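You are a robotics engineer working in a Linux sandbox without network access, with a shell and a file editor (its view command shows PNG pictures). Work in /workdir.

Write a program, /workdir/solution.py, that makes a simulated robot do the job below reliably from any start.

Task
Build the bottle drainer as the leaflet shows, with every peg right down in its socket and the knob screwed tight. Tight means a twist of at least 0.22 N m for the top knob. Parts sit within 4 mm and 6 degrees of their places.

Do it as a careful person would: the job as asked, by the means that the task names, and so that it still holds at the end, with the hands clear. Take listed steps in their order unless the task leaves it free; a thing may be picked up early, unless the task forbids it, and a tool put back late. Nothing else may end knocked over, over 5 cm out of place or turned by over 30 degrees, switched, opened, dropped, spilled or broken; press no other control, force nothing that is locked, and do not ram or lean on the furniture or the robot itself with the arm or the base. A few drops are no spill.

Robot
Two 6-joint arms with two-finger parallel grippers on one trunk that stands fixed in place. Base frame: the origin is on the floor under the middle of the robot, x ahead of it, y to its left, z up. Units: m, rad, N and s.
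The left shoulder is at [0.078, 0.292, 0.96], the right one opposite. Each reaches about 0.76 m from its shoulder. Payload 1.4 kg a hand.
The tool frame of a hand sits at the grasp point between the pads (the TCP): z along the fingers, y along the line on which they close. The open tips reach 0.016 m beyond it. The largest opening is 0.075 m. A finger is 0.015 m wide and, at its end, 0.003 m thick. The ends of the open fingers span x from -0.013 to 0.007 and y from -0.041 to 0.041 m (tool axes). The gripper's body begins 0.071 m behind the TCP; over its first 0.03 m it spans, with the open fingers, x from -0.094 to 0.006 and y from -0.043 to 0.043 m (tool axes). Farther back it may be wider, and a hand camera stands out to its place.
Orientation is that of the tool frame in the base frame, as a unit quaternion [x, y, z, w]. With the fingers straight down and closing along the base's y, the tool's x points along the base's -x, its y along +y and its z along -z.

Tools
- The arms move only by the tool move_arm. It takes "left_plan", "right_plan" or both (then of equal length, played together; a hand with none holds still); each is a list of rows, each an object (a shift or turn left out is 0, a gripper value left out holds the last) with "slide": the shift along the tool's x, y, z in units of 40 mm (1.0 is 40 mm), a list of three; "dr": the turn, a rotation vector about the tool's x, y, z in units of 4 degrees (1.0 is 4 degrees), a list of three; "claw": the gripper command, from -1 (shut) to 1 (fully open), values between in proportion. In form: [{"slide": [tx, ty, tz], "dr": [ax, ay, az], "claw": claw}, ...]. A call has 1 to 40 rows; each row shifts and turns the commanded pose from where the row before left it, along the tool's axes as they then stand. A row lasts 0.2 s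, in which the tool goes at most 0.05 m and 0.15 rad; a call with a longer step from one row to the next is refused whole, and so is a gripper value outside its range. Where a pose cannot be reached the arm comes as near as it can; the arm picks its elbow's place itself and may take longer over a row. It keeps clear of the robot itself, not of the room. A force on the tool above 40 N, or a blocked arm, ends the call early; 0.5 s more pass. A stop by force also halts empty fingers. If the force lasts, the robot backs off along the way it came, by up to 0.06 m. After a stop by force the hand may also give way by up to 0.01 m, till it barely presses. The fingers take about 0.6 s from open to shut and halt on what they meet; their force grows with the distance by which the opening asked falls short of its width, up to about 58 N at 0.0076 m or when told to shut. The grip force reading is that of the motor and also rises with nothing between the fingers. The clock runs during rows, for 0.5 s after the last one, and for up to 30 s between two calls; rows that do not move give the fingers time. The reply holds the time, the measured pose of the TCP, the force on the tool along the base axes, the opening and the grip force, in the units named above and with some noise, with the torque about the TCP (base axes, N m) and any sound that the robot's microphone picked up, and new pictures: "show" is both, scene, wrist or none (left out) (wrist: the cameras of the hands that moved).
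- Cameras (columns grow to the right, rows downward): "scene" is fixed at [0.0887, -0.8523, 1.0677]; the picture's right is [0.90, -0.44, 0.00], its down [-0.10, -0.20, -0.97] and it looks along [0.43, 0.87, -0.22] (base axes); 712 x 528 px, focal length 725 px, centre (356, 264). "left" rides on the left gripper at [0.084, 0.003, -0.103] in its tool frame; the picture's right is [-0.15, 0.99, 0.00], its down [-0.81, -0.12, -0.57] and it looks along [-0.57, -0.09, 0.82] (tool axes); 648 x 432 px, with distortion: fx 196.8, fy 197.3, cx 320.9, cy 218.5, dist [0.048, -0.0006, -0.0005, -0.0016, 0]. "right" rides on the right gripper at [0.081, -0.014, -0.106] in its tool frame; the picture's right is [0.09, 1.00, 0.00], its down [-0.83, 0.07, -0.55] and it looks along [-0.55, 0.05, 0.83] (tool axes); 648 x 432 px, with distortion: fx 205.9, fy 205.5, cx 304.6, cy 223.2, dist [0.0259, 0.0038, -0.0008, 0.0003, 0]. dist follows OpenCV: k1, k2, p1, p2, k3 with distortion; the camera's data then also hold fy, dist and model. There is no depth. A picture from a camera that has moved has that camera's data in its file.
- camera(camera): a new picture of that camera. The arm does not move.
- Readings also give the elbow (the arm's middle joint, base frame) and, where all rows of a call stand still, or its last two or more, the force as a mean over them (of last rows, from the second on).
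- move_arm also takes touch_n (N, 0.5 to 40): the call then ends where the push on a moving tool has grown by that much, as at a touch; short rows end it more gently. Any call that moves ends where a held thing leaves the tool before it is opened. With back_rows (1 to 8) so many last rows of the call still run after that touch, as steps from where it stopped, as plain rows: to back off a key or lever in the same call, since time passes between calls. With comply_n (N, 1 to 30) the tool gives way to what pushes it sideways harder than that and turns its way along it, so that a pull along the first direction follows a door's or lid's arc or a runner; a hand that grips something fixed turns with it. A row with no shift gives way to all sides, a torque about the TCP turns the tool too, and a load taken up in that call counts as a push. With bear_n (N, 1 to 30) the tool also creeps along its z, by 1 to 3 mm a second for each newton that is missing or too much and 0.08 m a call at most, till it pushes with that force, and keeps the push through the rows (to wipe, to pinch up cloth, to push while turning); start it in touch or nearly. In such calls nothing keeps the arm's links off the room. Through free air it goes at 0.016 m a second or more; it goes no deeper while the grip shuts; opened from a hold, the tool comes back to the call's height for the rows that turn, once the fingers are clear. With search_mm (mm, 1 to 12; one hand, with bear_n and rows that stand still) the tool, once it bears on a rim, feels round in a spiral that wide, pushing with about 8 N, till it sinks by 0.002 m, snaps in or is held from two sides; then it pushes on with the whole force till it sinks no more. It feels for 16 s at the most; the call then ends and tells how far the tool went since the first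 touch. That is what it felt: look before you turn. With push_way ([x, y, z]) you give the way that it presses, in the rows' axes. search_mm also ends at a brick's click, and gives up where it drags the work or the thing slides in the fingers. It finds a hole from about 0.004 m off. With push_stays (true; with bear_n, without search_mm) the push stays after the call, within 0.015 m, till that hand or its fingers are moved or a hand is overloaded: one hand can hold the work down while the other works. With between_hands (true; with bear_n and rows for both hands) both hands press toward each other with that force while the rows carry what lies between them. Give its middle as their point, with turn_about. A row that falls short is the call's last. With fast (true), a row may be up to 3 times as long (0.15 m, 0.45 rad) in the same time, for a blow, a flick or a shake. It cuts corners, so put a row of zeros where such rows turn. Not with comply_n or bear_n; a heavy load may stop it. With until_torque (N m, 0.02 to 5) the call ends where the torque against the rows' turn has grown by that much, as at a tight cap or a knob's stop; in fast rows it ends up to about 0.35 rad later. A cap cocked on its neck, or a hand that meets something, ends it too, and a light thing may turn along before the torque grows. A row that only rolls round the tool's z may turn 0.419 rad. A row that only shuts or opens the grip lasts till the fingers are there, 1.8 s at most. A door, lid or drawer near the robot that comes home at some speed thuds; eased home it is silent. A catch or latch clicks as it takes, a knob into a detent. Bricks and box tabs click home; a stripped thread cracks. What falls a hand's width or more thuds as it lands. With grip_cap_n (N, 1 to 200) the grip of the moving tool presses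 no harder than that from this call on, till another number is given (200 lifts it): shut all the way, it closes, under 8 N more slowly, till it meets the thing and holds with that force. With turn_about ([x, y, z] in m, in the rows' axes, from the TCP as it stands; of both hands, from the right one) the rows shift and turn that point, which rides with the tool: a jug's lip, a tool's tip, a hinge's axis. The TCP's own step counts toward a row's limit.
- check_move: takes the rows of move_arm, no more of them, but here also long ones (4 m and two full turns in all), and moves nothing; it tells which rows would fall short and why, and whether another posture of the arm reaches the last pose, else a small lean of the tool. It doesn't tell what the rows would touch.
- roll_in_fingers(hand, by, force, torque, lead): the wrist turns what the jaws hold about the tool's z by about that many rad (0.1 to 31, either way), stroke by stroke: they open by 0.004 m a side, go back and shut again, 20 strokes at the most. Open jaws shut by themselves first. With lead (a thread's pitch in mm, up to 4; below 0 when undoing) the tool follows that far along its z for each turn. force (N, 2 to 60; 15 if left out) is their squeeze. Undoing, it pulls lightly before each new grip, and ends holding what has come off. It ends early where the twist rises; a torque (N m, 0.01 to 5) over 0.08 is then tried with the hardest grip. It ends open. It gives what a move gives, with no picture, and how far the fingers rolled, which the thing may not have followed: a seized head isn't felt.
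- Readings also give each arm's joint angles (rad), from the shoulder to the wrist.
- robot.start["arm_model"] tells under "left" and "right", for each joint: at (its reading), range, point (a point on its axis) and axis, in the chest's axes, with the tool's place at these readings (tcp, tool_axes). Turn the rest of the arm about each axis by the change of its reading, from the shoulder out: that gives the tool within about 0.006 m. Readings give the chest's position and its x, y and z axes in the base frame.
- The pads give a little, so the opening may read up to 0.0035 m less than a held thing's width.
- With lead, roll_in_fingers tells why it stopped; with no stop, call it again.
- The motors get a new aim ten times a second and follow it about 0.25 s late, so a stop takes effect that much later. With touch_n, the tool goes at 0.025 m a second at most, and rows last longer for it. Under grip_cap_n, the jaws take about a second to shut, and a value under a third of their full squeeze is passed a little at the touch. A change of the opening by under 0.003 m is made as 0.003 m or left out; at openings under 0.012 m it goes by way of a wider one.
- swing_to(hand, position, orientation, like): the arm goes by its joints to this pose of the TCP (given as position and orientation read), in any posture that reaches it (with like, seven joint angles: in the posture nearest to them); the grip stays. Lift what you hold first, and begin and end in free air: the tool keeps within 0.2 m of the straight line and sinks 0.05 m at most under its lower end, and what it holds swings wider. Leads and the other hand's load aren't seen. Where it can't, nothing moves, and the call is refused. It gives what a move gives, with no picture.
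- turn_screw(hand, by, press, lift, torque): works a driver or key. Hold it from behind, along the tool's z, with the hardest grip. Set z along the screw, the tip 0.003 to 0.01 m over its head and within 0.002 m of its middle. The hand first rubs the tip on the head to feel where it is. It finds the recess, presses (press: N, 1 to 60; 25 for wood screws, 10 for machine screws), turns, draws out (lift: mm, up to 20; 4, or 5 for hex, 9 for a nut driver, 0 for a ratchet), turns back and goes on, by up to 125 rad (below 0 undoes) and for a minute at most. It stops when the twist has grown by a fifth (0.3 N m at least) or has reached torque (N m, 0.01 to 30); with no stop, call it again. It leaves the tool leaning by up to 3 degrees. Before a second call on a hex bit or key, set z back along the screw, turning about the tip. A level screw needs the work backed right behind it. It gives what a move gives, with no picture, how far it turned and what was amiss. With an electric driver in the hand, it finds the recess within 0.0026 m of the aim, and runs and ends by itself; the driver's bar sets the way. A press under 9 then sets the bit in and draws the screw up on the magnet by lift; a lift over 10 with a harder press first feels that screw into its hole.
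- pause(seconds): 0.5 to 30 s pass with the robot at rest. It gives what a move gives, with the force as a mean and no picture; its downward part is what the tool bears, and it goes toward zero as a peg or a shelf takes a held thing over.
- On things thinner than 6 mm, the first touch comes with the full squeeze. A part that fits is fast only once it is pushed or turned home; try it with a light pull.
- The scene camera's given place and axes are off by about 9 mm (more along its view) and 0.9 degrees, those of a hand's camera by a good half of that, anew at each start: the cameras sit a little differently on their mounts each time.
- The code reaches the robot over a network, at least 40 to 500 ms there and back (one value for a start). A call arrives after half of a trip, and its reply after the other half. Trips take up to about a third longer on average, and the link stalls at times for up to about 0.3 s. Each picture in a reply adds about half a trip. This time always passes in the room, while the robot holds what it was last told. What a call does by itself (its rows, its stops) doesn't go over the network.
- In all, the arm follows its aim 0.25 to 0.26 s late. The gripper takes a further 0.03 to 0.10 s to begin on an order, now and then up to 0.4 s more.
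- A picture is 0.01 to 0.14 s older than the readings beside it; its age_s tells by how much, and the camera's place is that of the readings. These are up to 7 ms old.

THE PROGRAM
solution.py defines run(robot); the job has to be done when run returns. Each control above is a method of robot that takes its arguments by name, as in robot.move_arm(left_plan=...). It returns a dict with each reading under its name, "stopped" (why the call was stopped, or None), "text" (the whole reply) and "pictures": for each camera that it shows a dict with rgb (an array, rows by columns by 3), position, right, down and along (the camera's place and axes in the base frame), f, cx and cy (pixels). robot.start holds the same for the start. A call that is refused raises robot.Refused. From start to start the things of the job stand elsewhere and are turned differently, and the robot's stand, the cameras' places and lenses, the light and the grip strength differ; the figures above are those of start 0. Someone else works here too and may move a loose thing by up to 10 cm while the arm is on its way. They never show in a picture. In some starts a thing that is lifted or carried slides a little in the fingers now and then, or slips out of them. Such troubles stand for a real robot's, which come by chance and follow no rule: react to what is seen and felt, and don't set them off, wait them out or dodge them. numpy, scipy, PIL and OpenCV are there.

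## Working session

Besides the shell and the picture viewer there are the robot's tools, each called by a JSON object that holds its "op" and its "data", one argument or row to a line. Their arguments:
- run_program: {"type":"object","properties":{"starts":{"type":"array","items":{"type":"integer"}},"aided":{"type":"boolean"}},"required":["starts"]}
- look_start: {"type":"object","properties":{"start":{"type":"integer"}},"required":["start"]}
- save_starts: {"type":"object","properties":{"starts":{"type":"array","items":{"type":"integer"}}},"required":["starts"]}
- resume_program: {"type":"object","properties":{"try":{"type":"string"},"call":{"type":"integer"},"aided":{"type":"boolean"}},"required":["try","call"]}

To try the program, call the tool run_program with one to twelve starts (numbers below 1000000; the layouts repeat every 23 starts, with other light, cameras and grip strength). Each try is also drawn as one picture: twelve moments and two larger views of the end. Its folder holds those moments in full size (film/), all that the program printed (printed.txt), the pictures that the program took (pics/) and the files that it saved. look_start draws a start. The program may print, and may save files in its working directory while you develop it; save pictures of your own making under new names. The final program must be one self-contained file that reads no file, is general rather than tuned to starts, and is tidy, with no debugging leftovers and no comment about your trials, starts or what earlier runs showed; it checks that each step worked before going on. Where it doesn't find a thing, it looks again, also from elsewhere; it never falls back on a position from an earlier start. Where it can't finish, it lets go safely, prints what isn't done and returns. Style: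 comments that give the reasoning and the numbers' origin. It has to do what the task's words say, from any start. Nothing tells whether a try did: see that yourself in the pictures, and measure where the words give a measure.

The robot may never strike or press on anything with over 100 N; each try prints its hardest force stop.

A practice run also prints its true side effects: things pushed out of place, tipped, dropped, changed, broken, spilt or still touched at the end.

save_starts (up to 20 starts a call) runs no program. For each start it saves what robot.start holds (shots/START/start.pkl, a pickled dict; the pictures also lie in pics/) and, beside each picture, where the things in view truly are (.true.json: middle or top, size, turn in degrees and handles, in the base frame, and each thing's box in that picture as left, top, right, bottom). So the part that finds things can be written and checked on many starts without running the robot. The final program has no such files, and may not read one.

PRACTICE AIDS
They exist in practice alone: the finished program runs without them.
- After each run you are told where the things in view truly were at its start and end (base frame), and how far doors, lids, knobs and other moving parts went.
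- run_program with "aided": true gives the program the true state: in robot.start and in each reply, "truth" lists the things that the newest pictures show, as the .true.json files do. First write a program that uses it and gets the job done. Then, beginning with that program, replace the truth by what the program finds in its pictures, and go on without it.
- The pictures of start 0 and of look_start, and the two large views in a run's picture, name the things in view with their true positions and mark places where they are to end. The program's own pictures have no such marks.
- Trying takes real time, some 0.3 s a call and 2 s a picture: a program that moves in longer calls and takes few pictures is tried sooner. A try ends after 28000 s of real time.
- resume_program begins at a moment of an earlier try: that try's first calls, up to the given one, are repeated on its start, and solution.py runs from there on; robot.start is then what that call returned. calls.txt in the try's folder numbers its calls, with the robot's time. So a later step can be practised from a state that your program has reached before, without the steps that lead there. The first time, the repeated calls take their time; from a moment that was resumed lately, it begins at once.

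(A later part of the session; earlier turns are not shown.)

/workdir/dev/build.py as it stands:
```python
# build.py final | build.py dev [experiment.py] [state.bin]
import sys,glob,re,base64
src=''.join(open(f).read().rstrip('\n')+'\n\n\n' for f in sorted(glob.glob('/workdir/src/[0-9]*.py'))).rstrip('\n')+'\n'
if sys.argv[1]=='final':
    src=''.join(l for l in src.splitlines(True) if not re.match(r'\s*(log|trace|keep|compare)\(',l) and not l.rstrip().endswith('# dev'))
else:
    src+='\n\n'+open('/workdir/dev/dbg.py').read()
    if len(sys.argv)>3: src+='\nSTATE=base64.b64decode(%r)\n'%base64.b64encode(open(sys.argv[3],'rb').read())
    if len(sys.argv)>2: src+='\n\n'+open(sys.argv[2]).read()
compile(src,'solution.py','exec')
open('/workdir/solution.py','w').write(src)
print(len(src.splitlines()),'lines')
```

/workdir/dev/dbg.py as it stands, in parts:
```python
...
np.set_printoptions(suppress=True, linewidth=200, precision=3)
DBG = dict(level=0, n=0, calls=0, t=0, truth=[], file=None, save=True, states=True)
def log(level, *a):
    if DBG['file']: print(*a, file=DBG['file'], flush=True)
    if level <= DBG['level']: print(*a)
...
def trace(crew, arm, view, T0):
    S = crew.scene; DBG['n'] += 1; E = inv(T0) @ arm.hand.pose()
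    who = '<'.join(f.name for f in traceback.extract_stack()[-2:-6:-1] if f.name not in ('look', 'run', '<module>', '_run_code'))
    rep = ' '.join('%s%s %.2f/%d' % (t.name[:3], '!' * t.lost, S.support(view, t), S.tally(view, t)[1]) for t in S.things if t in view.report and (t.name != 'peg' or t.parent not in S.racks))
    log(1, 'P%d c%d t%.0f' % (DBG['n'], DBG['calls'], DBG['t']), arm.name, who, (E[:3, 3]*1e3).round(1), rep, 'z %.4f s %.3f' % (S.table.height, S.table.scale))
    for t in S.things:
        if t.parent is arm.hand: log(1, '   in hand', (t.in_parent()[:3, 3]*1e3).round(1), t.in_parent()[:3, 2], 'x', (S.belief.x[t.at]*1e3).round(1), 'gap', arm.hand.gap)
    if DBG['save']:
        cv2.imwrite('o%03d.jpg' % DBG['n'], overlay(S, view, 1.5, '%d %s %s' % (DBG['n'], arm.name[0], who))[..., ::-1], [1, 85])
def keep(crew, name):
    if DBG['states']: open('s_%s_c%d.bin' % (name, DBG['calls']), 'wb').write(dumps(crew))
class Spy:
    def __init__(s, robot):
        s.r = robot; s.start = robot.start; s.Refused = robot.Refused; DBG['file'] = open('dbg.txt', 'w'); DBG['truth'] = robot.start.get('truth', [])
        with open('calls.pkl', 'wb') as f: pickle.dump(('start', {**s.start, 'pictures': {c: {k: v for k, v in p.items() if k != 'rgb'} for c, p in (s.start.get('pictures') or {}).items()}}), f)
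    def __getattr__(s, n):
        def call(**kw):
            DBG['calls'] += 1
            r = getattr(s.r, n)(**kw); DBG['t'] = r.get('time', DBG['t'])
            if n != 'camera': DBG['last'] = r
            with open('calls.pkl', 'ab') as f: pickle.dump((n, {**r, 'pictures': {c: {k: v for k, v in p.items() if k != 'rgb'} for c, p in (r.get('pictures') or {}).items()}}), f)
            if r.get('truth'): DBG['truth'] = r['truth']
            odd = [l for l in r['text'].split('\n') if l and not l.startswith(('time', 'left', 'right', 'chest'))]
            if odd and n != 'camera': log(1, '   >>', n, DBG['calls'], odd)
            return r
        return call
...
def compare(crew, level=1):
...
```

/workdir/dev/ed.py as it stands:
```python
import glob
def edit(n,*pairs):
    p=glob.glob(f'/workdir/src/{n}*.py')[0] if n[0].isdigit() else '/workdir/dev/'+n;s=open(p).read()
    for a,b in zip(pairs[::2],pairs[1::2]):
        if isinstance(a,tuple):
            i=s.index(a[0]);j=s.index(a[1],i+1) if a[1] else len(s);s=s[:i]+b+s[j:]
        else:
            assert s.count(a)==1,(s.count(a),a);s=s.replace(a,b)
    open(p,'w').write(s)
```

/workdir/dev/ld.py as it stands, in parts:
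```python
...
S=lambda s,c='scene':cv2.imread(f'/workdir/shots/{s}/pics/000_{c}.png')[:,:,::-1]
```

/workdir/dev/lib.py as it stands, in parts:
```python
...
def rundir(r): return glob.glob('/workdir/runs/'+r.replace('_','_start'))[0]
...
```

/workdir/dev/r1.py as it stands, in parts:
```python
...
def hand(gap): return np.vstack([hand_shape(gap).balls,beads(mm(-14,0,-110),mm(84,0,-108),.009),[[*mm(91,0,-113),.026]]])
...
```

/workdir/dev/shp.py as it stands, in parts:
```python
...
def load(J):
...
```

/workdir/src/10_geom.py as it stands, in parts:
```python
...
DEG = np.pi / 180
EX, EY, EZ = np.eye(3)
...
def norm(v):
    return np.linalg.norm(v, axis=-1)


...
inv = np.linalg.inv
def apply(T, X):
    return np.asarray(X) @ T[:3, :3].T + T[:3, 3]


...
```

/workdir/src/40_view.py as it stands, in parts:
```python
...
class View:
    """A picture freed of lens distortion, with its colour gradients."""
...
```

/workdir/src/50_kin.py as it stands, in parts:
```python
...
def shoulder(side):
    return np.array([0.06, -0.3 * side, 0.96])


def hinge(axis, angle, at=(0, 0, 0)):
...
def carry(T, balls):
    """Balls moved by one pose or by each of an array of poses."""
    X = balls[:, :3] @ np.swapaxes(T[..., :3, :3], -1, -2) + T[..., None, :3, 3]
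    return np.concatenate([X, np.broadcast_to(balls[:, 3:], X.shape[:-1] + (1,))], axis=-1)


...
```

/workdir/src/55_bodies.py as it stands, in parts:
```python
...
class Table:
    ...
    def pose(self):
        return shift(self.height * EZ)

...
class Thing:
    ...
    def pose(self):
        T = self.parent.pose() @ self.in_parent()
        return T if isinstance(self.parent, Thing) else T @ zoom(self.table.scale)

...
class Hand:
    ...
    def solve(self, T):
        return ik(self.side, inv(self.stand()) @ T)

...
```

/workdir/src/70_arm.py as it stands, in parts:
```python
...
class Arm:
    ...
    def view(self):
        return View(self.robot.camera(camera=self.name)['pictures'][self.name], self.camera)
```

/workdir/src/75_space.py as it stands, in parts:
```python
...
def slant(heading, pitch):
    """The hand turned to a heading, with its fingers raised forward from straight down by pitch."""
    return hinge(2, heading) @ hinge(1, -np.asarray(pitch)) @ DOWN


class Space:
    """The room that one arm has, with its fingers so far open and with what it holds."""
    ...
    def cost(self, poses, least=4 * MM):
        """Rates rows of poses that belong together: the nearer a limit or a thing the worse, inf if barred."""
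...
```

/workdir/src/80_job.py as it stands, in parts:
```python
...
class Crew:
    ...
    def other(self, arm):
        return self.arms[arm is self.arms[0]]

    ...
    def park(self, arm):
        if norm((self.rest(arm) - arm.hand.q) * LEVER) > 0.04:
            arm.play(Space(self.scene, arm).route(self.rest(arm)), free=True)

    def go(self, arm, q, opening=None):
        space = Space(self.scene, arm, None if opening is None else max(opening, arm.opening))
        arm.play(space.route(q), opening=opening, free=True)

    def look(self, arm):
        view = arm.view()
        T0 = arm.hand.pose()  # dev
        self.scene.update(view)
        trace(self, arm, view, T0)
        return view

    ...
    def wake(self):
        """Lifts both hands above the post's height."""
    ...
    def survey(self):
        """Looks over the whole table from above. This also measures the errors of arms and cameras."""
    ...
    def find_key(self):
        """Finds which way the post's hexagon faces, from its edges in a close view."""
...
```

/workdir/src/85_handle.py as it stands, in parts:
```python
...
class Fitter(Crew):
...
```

View /workdir/dev/a.jpg

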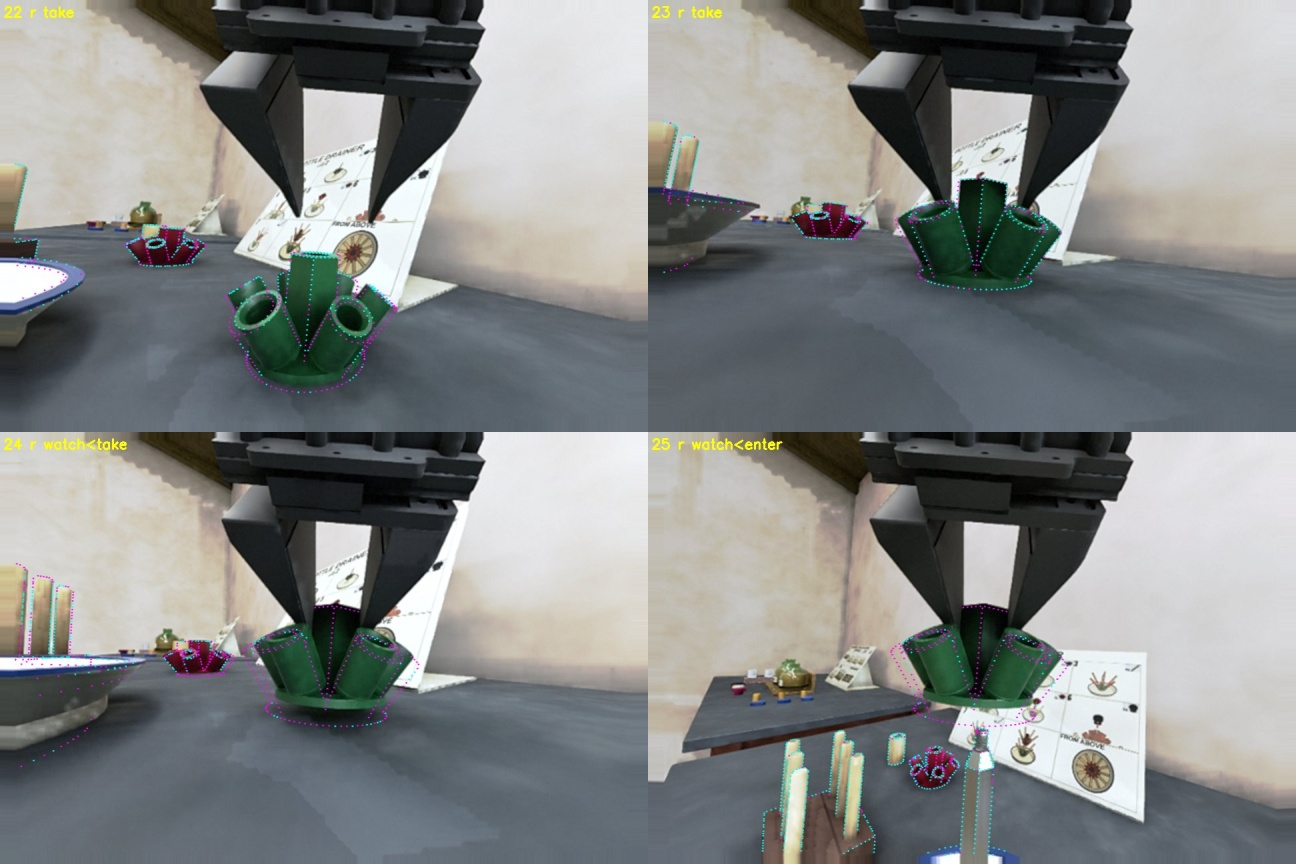

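```bash
cd /workdir && sed -n "/^P20 /,/^P27 /p" runs/013_start1/dbg.txt | grep -E "^P|LAG" | cut -c1-200; ls runs/013_start1/ | head -50; ls runs/013_start1/pics | head -60 | tr '\n' ' '; cat dev/t19.py 2>/dev/null; cat dev/t16.py dev/t17.py
```

```text
P20 c26 t81 right survey [-0.   1.1 -0.2] dis 0.66/163 gre 0.47/114 red 0.47/52 spa 0.73/29 kno 0.41/5 rac 0.81/239 rac 0.75/259 z 0.7203 s 1.039
LAG 1 0.457 0.416 1.727 0.129 1.545 -0.026 -1.0 1.0 1.0 -1.0 -1.0 -1.0 -4.1 16.0 11.8 -14.0 -14.0 -11.1 0.0749 -5.0 9.9 9.7 -15.0 -8.5 -6.9
P21 c28 t91 right look_at<find_key [2.4 0.8 0.4] dis 0.74/236 gre 0.57/261 red 0.48/168 spa 0.71/42 rac 0.85/352 z 0.7183 s 1.040
LAG 1 0.063 1.291 0.714 0.121 0.939 -0.459 -1.0 1.0 -1.0 -1.0 -1.0 -1.0 -5.1 25.8 -14.9 -1.3 -15.6 -7.4 0.0439 -4.3 15.8 -5.2 -14.0 -13.3 -10.4
P22 c30 t98 right take [11.4 -7.9 -3.4] dis 0.65/30 gre 0.34/381 red 0.56/184 spa 0.70/16 rac 0.80/48 z 0.7171 s 1.043
LAG 1 0.083 1.405 0.663 0.068 0.92 -0.464 1.0 1.0 -1.0 -1.0 -1.0 -0.0 6.3 22.2 -16.1 -7.1 -8.4 -8.9 0.0439 5.7 25.1 -14.3 -2.3 -15.2 -0.2
P23 c32 t101 right take [ 1.6 -0.1 -0.2] dis 0.39/39 gre 0.47/271 red 0.49/155 spa 0.42/6 z 0.7175 s 1.042
LAG 1 0.093 1.485 0.438 0.231 0.887 -0.508 0.0 1.0 -1.0 1.0 -1.0 -1.0 0.1 11.4 6.3 -4.7 -13.7 -3.9 0.0439 0.7 23.0 -15.5 8.9 -11.3 -8.1
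LAG 1 0.076 1.498 0.497 0.148 0.873 -0.489 -1.0 1.0 0.0 -1.0 -0.0 0.0 -5.0 21.3 -29.3 43.6 0.1 -1.2 0.0437 -4.7 13.3 8.5 -9.8 -2.2 2.1
LAG 1 0.074 1.477 0.482 0.216 0.885 -0.499 -0.0 -1.0 -1.0 1.0 1.0 -1.0 -4.4 -10.4 -17.9 12.8 11.4 -7.2 0.0439 0.6 -8.1 -0.8 10.1 8.3 -5.3
LAG 1 0.075 1.51 0.426 0.215 0.89 -0.503 -0.0 1.0 -1.0 -1.0 0.0 -0.0 -5.1 15.2 13.2 -9.4 8.9 -3.7 0.0439 0.6 18.8 -12.3 2.6 -0.7 1.2
LAG 1 0.071 1.479 0.494 0.218 0.885 -0.497 -0.0 -1.0 1.0 0.0 -0.0 0.0 -2.3 -15.0 -11.0 10.1 -7.8 6.4 0.0439 0.6 -11.0 17.3 1.9 -0.7 1.2
LAG 1 0.078 1.511 0.434 0.212 0.884 -0.499 0.0 1.0 -1.0 -1.0 0.0 -0.0 5.2 10.8 12.2 -15.4 12.6 -4.0 0.0439 0.6 15.1 -5.3 -5.6 -0.7 1.2
P24 c41 t117 right watch<take [ 5.1 -0.5  0.3] dis 0.36/58 gre 0.30/247 red 0.37/149 spa 0.38/7 rac 0.67/166 z 0.7174 s 1.040
LAG 1 0.406 0.192 1.845 0.04 1.367 -0.134 1.0 -1.0 1.0 -1.0 1.0 1.0 5.4 -30.4 -1.8 -49.0 5.8 6.1 0.0286 6.1 -15.2 8.2 -12.3 11.0 8.8
P25 c43 t126 right watch<enter [0.1 1.4 0.2] dis 0.71/120 gre 0.32/248 red 0.54/178 spa 0.75/41 rac 0.86/290 z 0.7176 s 1.041
LAG 1 0.4 0.196 1.891 -0.038 1.381 -0.127 -0.0 1.0 1.0 -1.0 1.0 0.0 -1.9 2.5 0.2 -56.7 6.8 2.2 0.0286 0.2 2.2 0.8 -34.6 6.6 -0.4
P26 c45 t128 right watch<enter [-0.3  0.7  0. ] dis 0.75/101 gre 0.31/247 red 0.53/182 spa 0.76/43 rac 0.84/296 z 0.7176 s 1.041
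LAG 1 0.4 0.21 1.913 -0.08 1.382 -0.134 -0.0 1.0 1.0 -1.0 -0.0 -1.0 -3.5 -0.5 3.4 -63.1 1.3 -7.4 0.0286 0.2 2.5 0.5 -49.0 -4.2 -7.2
LAG 1 0.399 0.201 1.904 -0.045 1.375 -0.136 -0.0 -1.0 -1.0 1.0 -0.0 -0.0 -3.7 -35.9 -18.7 -40.9 -11.3 -5.7 0.0286 0.2 -30.2 -5.2 -26.6 -4.2 -0.5
LAG 1 0.403 0.205 1.915 -0.089 1.382 -0.134 0.0 1.0 1.0 -1.0 0.0 0.0 3.0 0.6 1.5 -63.3 2.5 5.8 0.0286 0.2 -0.2 0.9 -57.6 -4.2 -0.5
LAG 1 0.404 0.198 1.893 -0.066 1.372 -0.131 0.0 -1.0 -1.0 1.0 -0.0 0.0 4.6 -36.2 -19.6 -33.7 -9.8 4.4 0.0286 0.2 -34.4 -16.7 -40.5 -4.2 -0.5
LAG 1 0.405 0.207 1.92 -0.101 1.379 -0.131 0.0 1.0 1.0 -1.0 1.0 -0.0 4.1 -0.5 -2.9 -53.3 5.9 -8.2 0.0286 0.2 -0.1 0.8 -59.8 6.7 -0.5
LAG 1 0.405 0.194 1.894 -0.065 1.377 -0.136 0.0 -1.0 -1.0 1.0 0.0 -0.0 5.1 -33.6 -22.2 -29.9 3.5 -5.8 0.0286 0.2 -35.7 -19.1 -34.9 -4.6 -0.5
LAG 1 0.407 0.208 1.911 -0.093 1.379 -0.133 -0.0 1.0 1.0 -1.0 -0.0 0.0 1.4 -0.4 2.4 -56.5 -5.0 4.5 0.0286 0.2 0.6 -2.3 -54.0 -4.6 -0.5
LAG 1 0.404 0.192 1.89 -0.058 1.375 -0.133 0.0 -1.0 -1.0 1.0 0.0 0.0 4.6 -30.1 -20.0 -34.4 6.7 4.2 0.0286 0.2 -34.2 -20.3 -31.6 -4.6 -0.5
LAG 1 0.405 0.207 1.921 -0.099 1.379 -0.131 0.0 1.0 1.0 -1.0 0.0 0.0 5.2 2.0 -4.0 -53.9 3.0 3.2 0.0286 0.2 1.8 0.8 -56.9 -4.6 -0.5
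LAG 1 0.405 0.199 1.891 -0.065 1.377 -0.134 0.0 -1.0 -1.0 1.0 0.0 -0.0 5.1 -33.9 -22.0 -28.4 4.5 -7.7 0.0286 0.2 -30.9 -21.1 -33.1 -4.6 -0.5
P27 c62 t158 right watch<enter [0.2 0.9 0.2] dis 0.78/100 gre 0.33/246 red 0.52/188 spa 0.75/44 rac 0.82/294 z 0.7176 s 1.041
calls.pkl
calls.txt
dbg.txt
film
film.png
o001.jpg
o002.jpg
o003.jpg
o004.jpg
o005.jpg
o006.jpg
o007.jpg
o008.jpg
o009.jpg
o010.jpg
o011.jpg
o012.jpg
o013.jpg
o014.jpg
o015.jpg
o016.jpg
o017.jpg
o018.jpg
o019.jpg
o020.jpg
o021.jpg
o022.jpg
o023.jpg
o024.jpg
o025.jpg
o026.jpg
o027.jpg
o028.jpg
o029.jpg
o030.jpg
o031.jpg
o032.jpg
o033.jpg
o034.jpg
o035.jpg
o036.jpg
o037.jpg
o038.jpg
o039.jpg
o040.jpg
o041.jpg
o042.jpg
o043.jpg
o044.jpg
o045.jpg
000_left.json 000_left.png 000_right.json 000_right.png 000_scene.json 000_scene.png 009_left.json 009_left.png 012_left.json 012_left.png 015_left.json 015_left.png 018_left.json 018_left.png 020_left.json 020_left.png 024_right.json 024_right.png 027_right.json 027_right.png 030_right.json 030_right.png 033_right.json 033_right.png 036_right.json 036_right.png 039_right.json 039_right.png 042_right.json 042_right.png 044_right.json 044_right.png 056_right.json 056_right.png 059_right.json 059_right.png 061_right.json 061_right.png 082_right.json 082_right.png 084_right.json 084_right.png 087_right.json 087_right.png 089_right.json 089_right.png 094_left.json 094_left.png 096_left.json 096_left.png 106_left.json 106_left.png 109_left.json 109_left.png 111_left.json 111_left.png 116_left.json 116_left.png 127_left.json 127_left.png from lib import *
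L=pickle.load(open('../runs/009_start2/log.pkl','rb'))
E=[]
for e in L:
    r=e['r']
    for h,s in(('left',-1),('right',1)):
        q=np.delete(r[h+'_joint angles'],2);q2=np.round(q/DEG,1)*DEG
        T=fk(s,q2)
        E.append(np.r_[(T[:3,3]-r[h+'_position'])*1e3,(fk(s,q)[:3,3]-r[h+'_position'])*1e3,rotvec(T[:3,:3]@Rotation.from_quat(r[h+'_orientation']).as_matrix().T)*1e3])
E=np.array(E);print(E[::2].mean(0),E[1::2].mean(0),E.std(0))
r=L[3]['r'];print({k:v for k,v in r.items() if k not in('pictures','text')});print(r['text'])
for e in L[38:52]: print(e['tag'],e['r']['left_position'],e['r']['left_orientation'],e['r']['left_joint angles'],e['r']['left_finger_gap'])
P=pics('006_start3')
for t,c,p,e in P[3:12]:
    if c=='scene':continue
    r=e['r'];q=np.round(np.delete(r[c+'_joint angles'],2)/DEG,1)*DEG;T=fk(-1 if c=='left' else 1,q)
    M=inv(T)@pose(np.array([p[k] for k in('right','down','along')]).T,p['position'])
    print(c,M[:3,3]*1e3,rotvec(M)*1e3,p['position'],p['right'],p.get('age_s'))
print([e['r']['text'][:330] for e in L if e['tag'] in('touch','z-80')])
from lib import *
for r in ('011_0','011_1'):
    c=state(r,'key');b=c.scene.belief;sd=np.sqrt(np.diag(b.P))
    for a in c.arms:
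        for n,at in(('off',a.hand.offsets),('foot',a.hand.footing),('cam',a.camera.at)): print(a.name,n,(b.x[at]*1e3).round(1),(sd[at]*1e3).round(1))
    print(b.x[:2],sd[:2]*1e3,layout(int(r[4:]))[1:])
```

```bash
cd /workdir && cat dev/kinfit.py; cat dev/ld.py; head -c 1500 runs/013_start1/calls.txt; python - <<'E'
import pickle
f=open('runs/013_start1/calls.pkl','rb');L=[]
try:
    while 1: L.append(pickle.load(f))
except EOFError: pass
print(len(L),L[7][0],L[7][1].keys(),L[7][1]['pictures'],L[7][1]['truth'][:2],[t['name'] for t in L[7][1]['truth']])
E
```

```text
import pickle,numpy as np
from scipy.spatial.transform import Rotation as Rot
from scipy.optimize import least_squares
D=[]
for e in pickle.load(open('runs/004_start1/log.pkl','rb')):
    r=e['r']
    if 'left_position' in r: D.append(('left',r))
for s in range(40):
    r=pickle.load(open(f'shots/{s}/start.pkl','rb'))
    D+= [('left',r),('right',r)]
    if s<6:
      for h in('left','right'):
        m=r['arm_model'][h];P=np.array(m['point']);A=np.array(m['axis']);T=np.array(m['tool_axes'])
        W=P[5]+A[5]*((P[6]-P[5])@A[5])
        print(s,h,P[0],np.linalg.norm(P[3]-P[1]).round(4),np.linalg.norm(P[4]-P[3]).round(4),np.linalg.norm(W-P[4]).round(4),(T@(m['tcp']-W)).round(4),r['chest position'])
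def fk(q,h,x):
    s=1 if h=='right' else -1
    q=np.delete(q,2)
    a=s*q[0];th=q[1]+q[2]+q[3]
    R=Rot.from_euler('ZYX',[a,th,s*(q[4]-np.pi/2)]).as_matrix()@Rot.from_euler('z',s*q[5]).as_matrix()
    an=np.array([q[1],q[1]+q[2]-x[3],th])
    r=0.02+x[:3]@np.sin(an);z=0.96+x[:3]@np.cos(an)
    return np.array([0.06+r*np.cos(a),-s*0.3+r*np.sin(a),z])+R@x[4:7],R
def res(x): return np.concatenate([fk(r[h+'_joint angles'],h,x)[0]-r[h+'_position'] for h,r in D])
x0=np.array([.264,.2522,.074,.2402,.044,0,.1667])
print(res(x0).std())
o=least_squares(res,x0);print(o.x.round(5),res(o.x).std())
E=np.array([Rot.from_matrix(fk(r[h+'_joint angles'],h,o.x)[1].T@Rot.from_quat(r[h+'_orientation']).as_matrix()).as_rotvec() for h,r in D]);print(E.mean(0),E.std(0))
for s in range(12):
    r=pickle.load(open(f'shots/{s}/start.pkl','rb'))
    for h in('left','right'):
        p=r['pictures'][h];R=Rot.from_quat(r[h+'_orientation']).as_matrix()
        print(s,h,(R.T@(p['position']-r[h+'_position'])).round(4),(R.T@p['along']).round(2),(R.T@p['right']).round(2),p['f'],p['fy'],p['cx'],p['cy'],p['dist'],p['model'],p['rgb'].shape)
import pickle,numpy as np,cv2,glob
def pics(run):
    out=[]
    for e in pickle.load(open(f'/workdir/runs/{run}/log.pkl','rb')):
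        for c,p in (e['r'].get('pictures') or {}).items(): out.append((e['tag'],c,p,e))
    return out
def proj(p,X):
    X=np.atleast_2d(X)-p['position'];x=X@p['right']/(X@p['along']);y=X@p['down']/(X@p['along'])
    k=p.get('dist',np.zeros(5));r=x*x+y*y;g=1+k[0]*r+k[1]*r*r
    return np.c_[p['cx']+p['f']*(x*g+2*k[2]*x*y+k[3]*(r+2*x*x)),p['cy']+p.get('fy',p['f'])*(y*g+k[2]*(r+2*y*y)+2*k[3]*x*y)]
def mont(ims,n,fn):
    h=max(i.shape[0] for i in ims);w=max(i.shape[1] for i in ims)
    ims=[cv2.copyMakeBorder(i,0,h-i.shape[0],0,w-i.shape[1],0) for i in ims]
    while len(ims)%n: ims.append(np.zeros_like(ims[0]))
    cv2.imwrite('/workdir/dev/'+fn,np.vstack([np.hstack(ims[i:i+n]) for i in range(0,len(ims),n)])[:,:,::-1])
def lab(im,t):
    im=np.ascontiguousarray(im).copy();cv2.putText(im,str(t),(5,20),0,0.6,(255,255,0),2);return im
def crop(im,c,r,n=480,gam=0.7,grid=0):
    k=n/2/r
    M=np.float32([[k,0,n/2-c[0]*k],[0,k,n/2-c[1]*k]])
    o=cv2.warpAffine(im,M,(n,n),flags=cv2.INTER_CUBIC)
    o=(255*(o/255.)**gam).astype(np.uint8)
    if grid:
        for ax in (0,1):
            for g in range(int((c[ax]-r)//grid+1)*grid,int(c[ax]+r),grid):
                t=int(round((g-c[ax])*k+n/2))
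                cv2.putText(o,str(g),(t+2,12) if ax==0 else (2,t-2),0,0.4,(255,0,0),1)
                if ax==0: o[::4,t%n]=(0,200,255)
                else: o[t%n,::4]=(0,200,255)
    return o
S=lambda s,c='scene':cv2.imread(f'/workdir/shots/{s}/pics/000_{c}.png')[:,:,::-1]
1 0.9 s swing_to
2 3.2 s move_arm
3 4.1 s swing_to
4 6.5 s move_arm
5 11.9 s move_arm
6 15.2 s move_arm
7 15.4 s camera
8 23.4 s move_arm
9 23.7 s camera
10 31.9 s move_arm
11 32.1 s camera
12 37.4 s move_arm
13 37.6 s camera
14 41.7 s move_arm
15 42.0 s camera
16 50.7 s move_arm
17 53.4 s move_arm
18 53.6 s camera
19 61.1 s move_arm
20 61.3 s camera
21 68.7 s move_arm
22 68.9 s camera
23 74.6 s move_arm
24 74.9 s camera
25 80.6 s move_arm
26 80.8 s camera
27 91.0 s move_arm
28 91.2 s camera
29 97.7 s move_arm
30 97.9 s camera
31 101.0 s move_arm
32 101.3 s camera
33 104.3 s move_arm
34 106.7 s move_arm
35 108.6 s move_arm
36 110.1 s move_arm
37 111.5 s move_arm
38 113.3 s move_arm
39 114.8 s move_arm
40 117.4 s move_arm
41 117.6 s camera
42 125.9 s move_arm
43 126.1 s camera
44 128.5 s move_arm
45 128.8 s camera
46 130.9 s move_arm
47 132.7 s move_arm
48 134.4 s move_arm
49 135.9 s move_arm
50 137.7 s move_arm
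51 139.4 s move_arm
52 141.1 s move_arm
53 143.1 s move_arm
54 145.0 s move_arm
55 147.0 s move_arm
56 148.7 s move_arm
57 150.6 s move_arm
58 152.6 s move_arm
59 154.3 s move_arm
60 156.0 s move_arm
61 158.0 s move_arm
62 158.2 s camera
63 166.1 s move_arm
64 166.3 s camera
65 168.5 s move_arm
66 168.8 s camera
67 175.0 s move_arm
68 175.2 s camera
69 183.2 s move_arm
70 189.8 s move_arm
71 190.0 s camera
72 194.2 s move_arm
73 194.4 s camera
74 197.5 s move_arm
75 199.2 s move_arm
76 200.8 s move_arm
77 202.3 s move_arm
78 203.8 s move_arm
79 205.6 s move_arm
80 207.163 camera dict_keys(['stopped', 'text', 'taken', 'truth', 'pictures']) {'left': {'position': array([0.1599, 0.3338, 1.0754]), 'right': array([-0.254 ,  0.9641,  0.0776]), 'down': array([0.4215, 0.0382, 0.906 ]), 'along': array([ 0.8705,  0.2629, -0.4161]), 'f': 204.7, 'cx': 328.4, 'cy': 214.1, 'fy': 204.1, 'dist': array([ 0.0532, -0.011 , -0.0006, -0.0002,  0.    ]), 'model': 'radial', 'age_s': 0.05}} [{'name': 'drip dish', 'centre': [0.518, -0.08, 0.823], 'size': [0.239, 0.239, 0.209], 'yaw': -175.0, 'tilt': 0, 'foot_top_z': [0.718, 0.928]}, {'name': 'green hub', 'centre': [0.738, -0.171, 0.747], 'size': [0.103, 0.092, 0.057], 'yaw': 77.0, 'tilt': 0, 'foot_top_z': [0.719, 0.775]}] ['drip dish', 'green hub', 'red hub', 'drainer peg', 'drainer peg', 'drainer peg', 'drainer peg', 'drainer peg', 'drainer peg', 'drainer peg', 'drainer peg', 'drainer peg', 'drainer peg', 'drainer peg', 'drainer peg', 'wooden spacer']
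```

```bash
cd /workdir && python - <<'E'
import sys;sys.path.insert(0,'dev')
from ed import edit
edit('dbg.py',"    if DBG['save']:\n","    if DBG['save']:\n        with open('views.pkl', 'ab') as f: pickle.dump(dict(n=DBG['n'], shot=view.shot, arm=arm.name, state=[(a.hand.motors, a.hand.drive, a.hand.gap) for a in crew.arms], T=view.camera.pose(), who=who), f)\n",
"class Spy:\n","_view_init = View.__init__\ndef _init(s, picture, camera):\n    _view_init(s, picture, camera); s.shot = DBG['shots']\nView.__init__ = _init\nclass Spy:\n",
"DBG = dict(","DBG = dict(shots=0, ",
"            if n != 'camera': DBG['last'] = r\n","            if n != 'camera': DBG['last'] = r\n            else: DBG['shots'] += 1\n")
edit('lib.py',"[n+4]","[n+2]")
open('dev/lib.py','a').write('''
def records(r,name):
    f=open(rundir(r)+'/'+name+'.pkl','rb');L=[]
    try:
        while 1: L.append(pickle.load(f))
    except EOFError: return L
''')
E
cat > dev/x4.py <<'E'
def run(robot):
    c=Fitter(Spy(robot));t0=time.time();S=c.scene;rng=np.random.default_rng(int(robot.start['left_position'][0]*1e4))
    try:
        c.wake();c.survey();c.find_key();compare(c,0);keep(c,'key')
        for a in c.arms:
            c.park(c.other(a));got=[]
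            for i in range(16):
                sp=Space(S,a);n=3000
                p=np.c_[rng.uniform(.3,.74,n),-a.side*rng.uniform(-.15,.5,n),S.table.height+rng.uniform(.06,.33,n)]
                d=p-shoulder(a.side);T=slant(np.arctan2(d[:,1],d[:,0])+rng.uniform(-1.1,1.1,n),rng.uniform(0,70,n)*DEG)@hinge(0,rng.normal(0,.25,n));T[:,:3,3]=p
                T=T[np.isfinite(sp.cost(T[:,None],.022))]
                X=np.array([apply(t.pose(),.04*EZ) for t in S.things[:7] if t.parent and t.name not in('knob','spacer')])
                Y=carry(inv(T@a.camera.mount),np.c_[X,X[:,0]*0]);u=Y[...,0]/Y[...,2];v=Y[...,1]/Y[...,2]
                T=T[((Y[...,2]>.05)&(Y[...,2]<.5)&(abs(u)<1.4)&(v>-.95)&(v<.4)).sum(1)>=3]
                q=a.hand.solve(T);k=norm((q[:,None]-np.array(got))*[1,1,1,1,1,.6]).min(1).argmax() if got else q[:,2].argmin()
                got.append(q[k])
                try: c.go(a,q[k]);c.look(a)
                except Trouble as e: log(1,e)
        keep(c,'end')
    except Exception: log(0,traceback.format_exc()[-700:])
E
python dev/build.py dev dev/x4.py
```

```text
1736 lines
```

{"op": "run_program", "data": {
  "starts": [1,3,4,5,6,7],
  "aided": true
}}

```text
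start 1: the program ran to its end; ended at 361 s after 98 calls; force stops 0; side effects: none; picture: runs/014_start1/film.png
truly, at the start (base frame, m): drip dish middle [0.518, -0.08, 0.823], turned -175.0 degrees; green hub middle [0.738, -0.171, 0.747], turned 77.0 degrees; red hub middle [0.708, 0.171, 0.747], turned 151.0 degrees; drainer peg middle [0.5, 0.217, 0.783], turned 154.0 degrees; drainer peg middle [0.551, 0.21, 0.783], turned -76.0 degrees; drainer peg middle [0.493, 0.172, 0.783], turned 173.0 degrees; drainer peg middle [0.544, 0.164, 0.783], turned 94.0 degrees; drainer peg middle [0.486, 0.126, 0.783], turned -8.0 degrees; drainer peg middle [0.537, 0.118, 0.783], turned 92.0 degrees; drainer peg middle [0.505, -0.33, 0.783], turned 147.0 degrees; drainer peg middle [0.554, -0.346, 0.783], turned -144.0 degrees; drainer peg middle [0.491, -0.374, 0.783], turned 162.0 degrees; drainer peg middle [0.54, -0.39, 0.783], turned -81.0 degrees; drainer peg middle [0.477, -0.419, 0.783], turned 17.0 degrees; drainer peg middle [0.526, -0.434, 0.783], turned -61.0 degrees; wooden spacer middle [0.695, 0.285, 0.747], turned -108.0 degrees
truly, at the end (base frame, m): drip dish middle [0.518, -0.08, 0.823], turned -175.0 degrees; green hub middle [0.738, -0.171, 0.747], turned 77.0 degrees; red hub middle [0.708, 0.171, 0.747], turned 151.0 degrees; drainer peg middle [0.5, 0.217, 0.783], turned 154.0 degrees; drainer peg middle [0.551, 0.21, 0.783], turned -76.0 degrees; drainer peg middle [0.493, 0.172, 0.783], turned 173.0 degrees; drainer peg middle [0.544, 0.164, 0.783], turned 94.0 degrees; drainer peg middle [0.486, 0.126, 0.783], turned -8.0 degrees; drainer peg middle [0.537, 0.118, 0.783], turned 92.0 degrees; drainer peg middle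 [0.505, -0.33, 0.783], turned 147.0 degrees; drainer peg middle [0.554, -0.346, 0.783], turned -144.0 degrees; drainer peg middle [0.491, -0.374, 0.783], turned 162.0 degrees; drainer peg middle [0.54, -0.39, 0.783], turned -81.0 degrees; drainer peg middle [0.477, -0.419, 0.783], turned 17.0 degrees; drainer peg middle [0.526, -0.434, 0.783], turned -61.0 degrees; wooden spacer middle [0.695, 0.285, 0.747], turned -108.0 degrees
   vs truth dis [-0.4 -6.9  1.4] -1.3; gre [-0.1 -9.8  0.2] -3.2; red [ 4.6 -6.5  0.1] -1.9; spa [ 6.7 -5.2  0.3]

start 3: the program ran to its end; ended at 367 s after 99 calls; force stops 0; side effects: none; picture: runs/014_start3/film.png
truly, at the start (base frame, m): drip dish middle [0.462, -0.093, 0.822], turned -29.0 degrees; green hub middle [0.539, 0.405, 0.749], turned 17.0 degrees; red hub middle [0.695, -0.3, 0.749], turned 17.0 degrees; drainer peg middle [0.435, 0.206, 0.784], turned 72.0 degrees; drainer peg middle [0.481, 0.224, 0.784], turned 140.0 degrees; drainer peg middle [0.452, 0.164, 0.784], turned 176.0 degrees; drainer peg middle [0.498, 0.183, 0.784], turned 176.0 degrees; drainer peg middle [0.469, 0.123, 0.784], turned 138.0 degrees; drainer peg middle [0.514, 0.141, 0.784], turned -71.0 degrees; drainer peg middle [0.435, -0.316, 0.784], turned 149.0 degrees; drainer peg middle [0.469, -0.28, 0.784], turned 38.0 degrees; drainer peg middle [0.468, -0.347, 0.784], turned 172.0 degrees; drainer peg middle [0.502, -0.311, 0.784], turned -96.0 degrees; drainer peg middle [0.5, -0.378, 0.784], turned 8.0 degrees; drainer peg middle [0.534, -0.342, 0.784], turned 86.0 degrees; wooden spacer middle [0.62, 0.268, 0.749], turned -124.0 degrees
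truly, at the end (base frame, m): drip dish middle [0.462, -0.093, 0.822], turned -29.0 degrees; green hub middle [0.539, 0.405, 0.749], turned 17.0 degrees; red hub middle [0.695, -0.3, 0.749], turned 17.0 degrees; drainer peg middle [0.435, 0.206, 0.784], turned 72.0 degrees; drainer peg middle [0.481, 0.224, 0.784], turned 140.0 degrees; drainer peg middle [0.452, 0.164, 0.784], turned 176.0 degrees; drainer peg middle [0.498, 0.183, 0.784], turned 176.0 degrees; drainer peg middle [0.469, 0.123, 0.784], turned 138.0 degrees; drainer peg middle [0.514, 0.141, 0.784], turned -71.0 degrees; drainer peg middle [0.435, -0.316, 0.784], turned 149.0 degrees; drainer peg middle [0.469, -0.28, 0.784], turned 38.0 degrees; drainer peg middle [0.468, -0.347, 0.784], turned 172.0 degrees; drainer peg middle [0.502, -0.311, 0.784], turned -96.0 degrees; drainer peg middle [0.5, -0.378, 0.784], turned 8.0 degrees; drainer peg middle [0.534, -0.342, 0.784], turned 86.0 degrees; wooden spacer middle [0.62, 0.268, 0.749], turned -124.0 degrees
   vs truth dis [ 3.9 -1.3  2.3] -0.3; gre [ 5.  -0.2  1.9] -0.1; red [ 3.  -1.4  1.9] -0.8; spa [ 5.  -0.9  2.1]

start 4: the program ran to its end; ended at 379 s after 98 calls; force stops 0; side effects: none; picture: runs/014_start4/film.png
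truly, at the start (base frame, m): drip dish middle [0.527, -0.038, 0.812], turned -177.0 degrees; green hub middle [0.632, 0.203, 0.742], turned 110.0 degrees; red hub middle [0.478, -0.244, 0.742], turned -137.0 degrees; drainer peg middle [0.45, 0.266, 0.775], turned 96.0 degrees; drainer peg middle [0.492, 0.288, 0.775], turned 151.0 degrees; drainer peg middle [0.47, 0.228, 0.775], turned 158.0 degrees; drainer peg middle [0.512, 0.25, 0.775], turned -18.0 degrees; drainer peg middle [0.491, 0.19, 0.775], turned 143.0 degrees; drainer peg middle [0.533, 0.212, 0.775], turned 123.0 degrees; drainer peg middle [0.287, -0.221, 0.775], turned 60.0 degrees; drainer peg middle [0.335, -0.223, 0.775], turned -155.0 degrees; drainer peg middle [0.285, -0.264, 0.775], turned -47.0 degrees; drainer peg middle [0.333, -0.266, 0.775], turned -19.0 degrees; drainer peg middle [0.283, -0.307, 0.775], turned 18.0 degrees; drainer peg middle [0.331, -0.309, 0.775], turned 149.0 degrees; wooden spacer middle [0.535, -0.44, 0.742], turned 101.0 degrees
truly, at the end (base frame, m): drip dish middle [0.527, -0.038, 0.812], turned -177.0 degrees; green hub middle [0.632, 0.203, 0.742], turned 110.0 degrees; red hub middle [0.478, -0.244, 0.742], turned -137.0 degrees; drainer peg middle [0.45, 0.266, 0.775], turned 96.0 degrees; drainer peg middle [0.492, 0.288, 0.775], turned 151.0 degrees; drainer peg middle [0.47, 0.228, 0.775], turned 158.0 degrees; drainer peg middle [0.512, 0.25, 0.775], turned -18.0 degrees; drainer peg middle [0.533, 0.212, 0.775], turned 123.0 degrees; drainer peg middle [0.287, -0.221, 0.775], turned 60.0 degrees; drainer peg middle [0.335, -0.223, 0.775], turned -155.0 degrees; drainer peg middle [0.285, -0.264, 0.775], turned -47.0 degrees; drainer peg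 middle [0.333, -0.266, 0.775], turned -19.0 degrees; drainer peg middle [0.283, -0.307, 0.775], turned 18.0 degrees; drainer peg middle [0.331, -0.309, 0.775], turned 149.0 degrees; wooden spacer middle [0.535, -0.44, 0.742], turned 101.0 degrees; top knob middle [0.597, 0.374, 0.732], turned -5.0 degrees
   vs truth dis [ 6.8 -2.3 -0.2] -1.6; gre [ 9.3 -2.2 -1.6] -0.1; red [ 5.9 -1.7 -1.5] -0.3; spa [ 4.4 -3.3 -1.4]

start 5: the program ran to its end; ended at 377 s after 99 calls; force stops 0; side effects: none; picture: runs/014_start5/film.png
truly, at the start (base frame, m): drip dish middle [0.501, -0.036, 0.817], turned -97.0 degrees; green hub middle [0.661, -0.255, 0.742], turned 87.0 degrees; red hub middle [0.614, 0.155, 0.742], turned 56.0 degrees; drainer peg middle [0.383, 0.245, 0.778], turned -1.0 degrees; drainer peg middle [0.434, 0.254, 0.778], turned -85.0 degrees; drainer peg middle [0.392, 0.2, 0.778], turned 34.0 degrees; drainer peg middle [0.442, 0.209, 0.778], turned 74.0 degrees; drainer peg middle [0.4, 0.154, 0.778], turned 109.0 degrees; drainer peg middle [0.45, 0.163, 0.778], turned 148.0 degrees; drainer peg middle [0.374, -0.274, 0.778], turned 54.0 degrees; drainer peg middle [0.425, -0.281, 0.778], turned 173.0 degrees; drainer peg middle [0.367, -0.319, 0.778], turned 156.0 degrees; drainer peg middle [0.418, -0.327, 0.778], turned -56.0 degrees; drainer peg middle [0.361, -0.364, 0.778], turned 86.0 degrees; drainer peg middle [0.411, -0.372, 0.778], turned 155.0 degrees; wooden spacer middle [0.468, 0.112, 0.742], turned -105.0 degrees
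truly, at the end (base frame, m): drip dish middle [0.501, -0.036, 0.817], turned -97.0 degrees; green hub middle [0.661, -0.255, 0.742], turned 87.0 degrees; red hub middle [0.614, 0.155, 0.742], turned 56.0 degrees; drainer peg middle [0.383, 0.245, 0.778], turned -1.0 degrees; drainer peg middle [0.434, 0.254, 0.778], turned -85.0 degrees; drainer peg middle [0.392, 0.2, 0.778], turned 34.0 degrees; drainer peg middle [0.442, 0.209, 0.778], turned 74.0 degrees; drainer peg middle [0.4, 0.154, 0.778], turned 109.0 degrees; drainer peg middle [0.45, 0.163, 0.778], turned 148.0 degrees; drainer peg middle [0.374, -0.274, 0.778], turned 54.0 degrees; drainer peg middle [0.425, -0.281, 0.778], turned 173.0 degrees; drainer peg middle [0.367, -0.319, 0.778], turned 156.0 degrees; drainer peg middle [0.418, -0.327, 0.778], turned -56.0 degrees; drainer peg middle [0.361, -0.364, 0.778], turned 86.0 degrees; drainer peg middle [0.411, -0.372, 0.778], turned 155.0 degrees; wooden spacer middle [0.468, 0.112, 0.742], turned -105.0 degrees
   vs truth dis [-0.5 -1.3  2.1] -0.1; gre [-0.7 -0.7  1.8] -0.4; red [-0.5 -2.8  1.7] -0.5; spa [-0.2 -2.5  1.9]

start 6: the program ran to its end; ended at 379 s after 99 calls; force stops 0; side effects: none; picture: runs/014_start6/film.png
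truly, at the start (base frame, m): drip dish middle [0.501, -0.002, 0.827], turned -105.0 degrees; green hub middle [0.644, 0.202, 0.753], turned 130.0 degrees; red hub middle [0.729, -0.055, 0.753], turned -105.0 degrees; drainer peg middle [0.485, 0.291, 0.788], turned -56.0 degrees; drainer peg middle [0.534, 0.282, 0.788], turned 149.0 degrees; drainer peg middle [0.477, 0.247, 0.788], turned -60.0 degrees; drainer peg middle [0.526, 0.238, 0.788], turned -161.0 degrees; drainer peg middle [0.469, 0.202, 0.788], turned 90.0 degrees; drainer peg middle [0.518, 0.193, 0.788], turned 33.0 degrees; drainer peg middle [0.393, -0.199, 0.788], turned -133.0 degrees; drainer peg middle [0.443, -0.202, 0.788], turned -86.0 degrees; drainer peg middle [0.391, -0.244, 0.788], turned -96.0 degrees; drainer peg middle [0.441, -0.247, 0.788], turned -107.0 degrees; drainer peg middle [0.389, -0.289, 0.788], turned -7.0 degrees; drainer peg middle [0.439, -0.292, 0.788], turned 137.0 degrees; wooden spacer middle [0.398, 0.219, 0.753], turned 15.0 degrees
truly, at the end (base frame, m): drip dish middle [0.501, -0.002, 0.827], turned -105.0 degrees; green hub middle [0.644, 0.202, 0.753], turned 130.0 degrees; red hub middle [0.729, -0.055, 0.753], turned -105.0 degrees; drainer peg middle [0.485, 0.291, 0.788], turned -56.0 degrees; drainer peg middle [0.534, 0.282, 0.788], turned 149.0 degrees; drainer peg middle [0.477, 0.247, 0.788], turned -60.0 degrees; drainer peg middle [0.526, 0.238, 0.788], turned -161.0 degrees; drainer peg middle [0.469, 0.202, 0.788], turned 90.0 degrees; drainer peg middle [0.518, 0.193, 0.788], turned 33.0 degrees; drainer peg middle [0.393, -0.199, 0.788], turned -133.0 degrees; drainer peg middle [0.443, -0.202, 0.788], turned -86.0 degrees; drainer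 peg middle [0.391, -0.244, 0.788], turned -96.0 degrees; drainer peg middle [0.441, -0.247, 0.788], turned -107.0 degrees; drainer peg middle [0.389, -0.289, 0.788], turned -7.0 degrees; drainer peg middle [0.439, -0.292, 0.788], turned 137.0 degrees; wooden spacer middle [0.398, 0.219, 0.753], turned 15.0 degrees
   vs truth dis [-2.6  0.8  2.1] 0.4; gre [-2.3 -0.4  1.4] -0.1; red [-1.8  0.5  1.7] -0.9; spa [-2.7  1.6  1.9]

start 7: the program ran to its end; ended at 359 s after 101 calls; force stops 0; side effects: none; picture: runs/014_start7/film.png
truly, at the start (base frame, m): drip dish middle [0.7, -0.118, 0.818], turned 80.0 degrees; green hub middle [0.694, 0.306, 0.741], turned 167.0 degrees; red hub middle [0.498, -0.428, 0.741], turned 151.0 degrees; drainer peg middle [0.551, 0.234, 0.777], turned -106.0 degrees; drainer peg middle [0.603, 0.232, 0.777], turned 52.0 degrees; drainer peg middle [0.549, 0.188, 0.777], turned -101.0 degrees; drainer peg middle [0.601, 0.186, 0.777], turned -156.0 degrees; drainer peg middle [0.548, 0.142, 0.777], turned 148.0 degrees; drainer peg middle [0.599, 0.14, 0.777], turned -108.0 degrees; drainer peg middle [0.44, -0.202, 0.777], turned -120.0 degrees; drainer peg middle [0.488, -0.183, 0.777], turned 126.0 degrees; drainer peg middle [0.458, -0.246, 0.777], turned -109.0 degrees; drainer peg middle [0.506, -0.226, 0.777], turned -104.0 degrees; drainer peg middle [0.475, -0.289, 0.777], turned -58.0 degrees; drainer peg middle [0.523, -0.27, 0.777], turned 42.0 degrees; wooden spacer middle [0.472, 0.056, 0.741], turned -64.0 degrees
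truly, at the end (base frame, m): drip dish middle [0.7, -0.118, 0.818], turned 80.0 degrees; green hub middle [0.694, 0.306, 0.741], turned 167.0 degrees; red hub middle [0.498, -0.428, 0.741], turned 151.0 degrees; drainer peg middle [0.551, 0.234, 0.777], turned -106.0 degrees; drainer peg middle [0.603, 0.232, 0.777], turned 52.0 degrees; drainer peg middle [0.549, 0.188, 0.777], turned -101.0 degrees; drainer peg middle [0.601, 0.186, 0.777], turned -156.0 degrees; drainer peg middle [0.548, 0.142, 0.777], turned 148.0 degrees; drainer peg middle [0.599, 0.14, 0.777], turned -108.0 degrees; drainer peg middle [0.44, -0.202, 0.777], turned -120.0 degrees; drainer peg middle [0.488, -0.183, 0.777], turned 126.0 degrees; drainer peg middle [0.458, -0.246, 0.777], turned -109.0 degrees; drainer peg middle [0.506, -0.226, 0.777], turned -104.0 degrees; drainer peg middle [0.475, -0.289, 0.777], turned -58.0 degrees; drainer peg middle [0.523, -0.27, 0.777], turned 42.0 degrees; wooden spacer middle [0.472, 0.056, 0.741], turned -64.0 degrees
   vs truth dis [-4.6 -6.1  2.1] -0.5; gre [-3.7 -4.8  2.9] -2.8; red [-5.3 -3.1  3. ] -0.2; spa [-2.3 -4.2  3. ]
```

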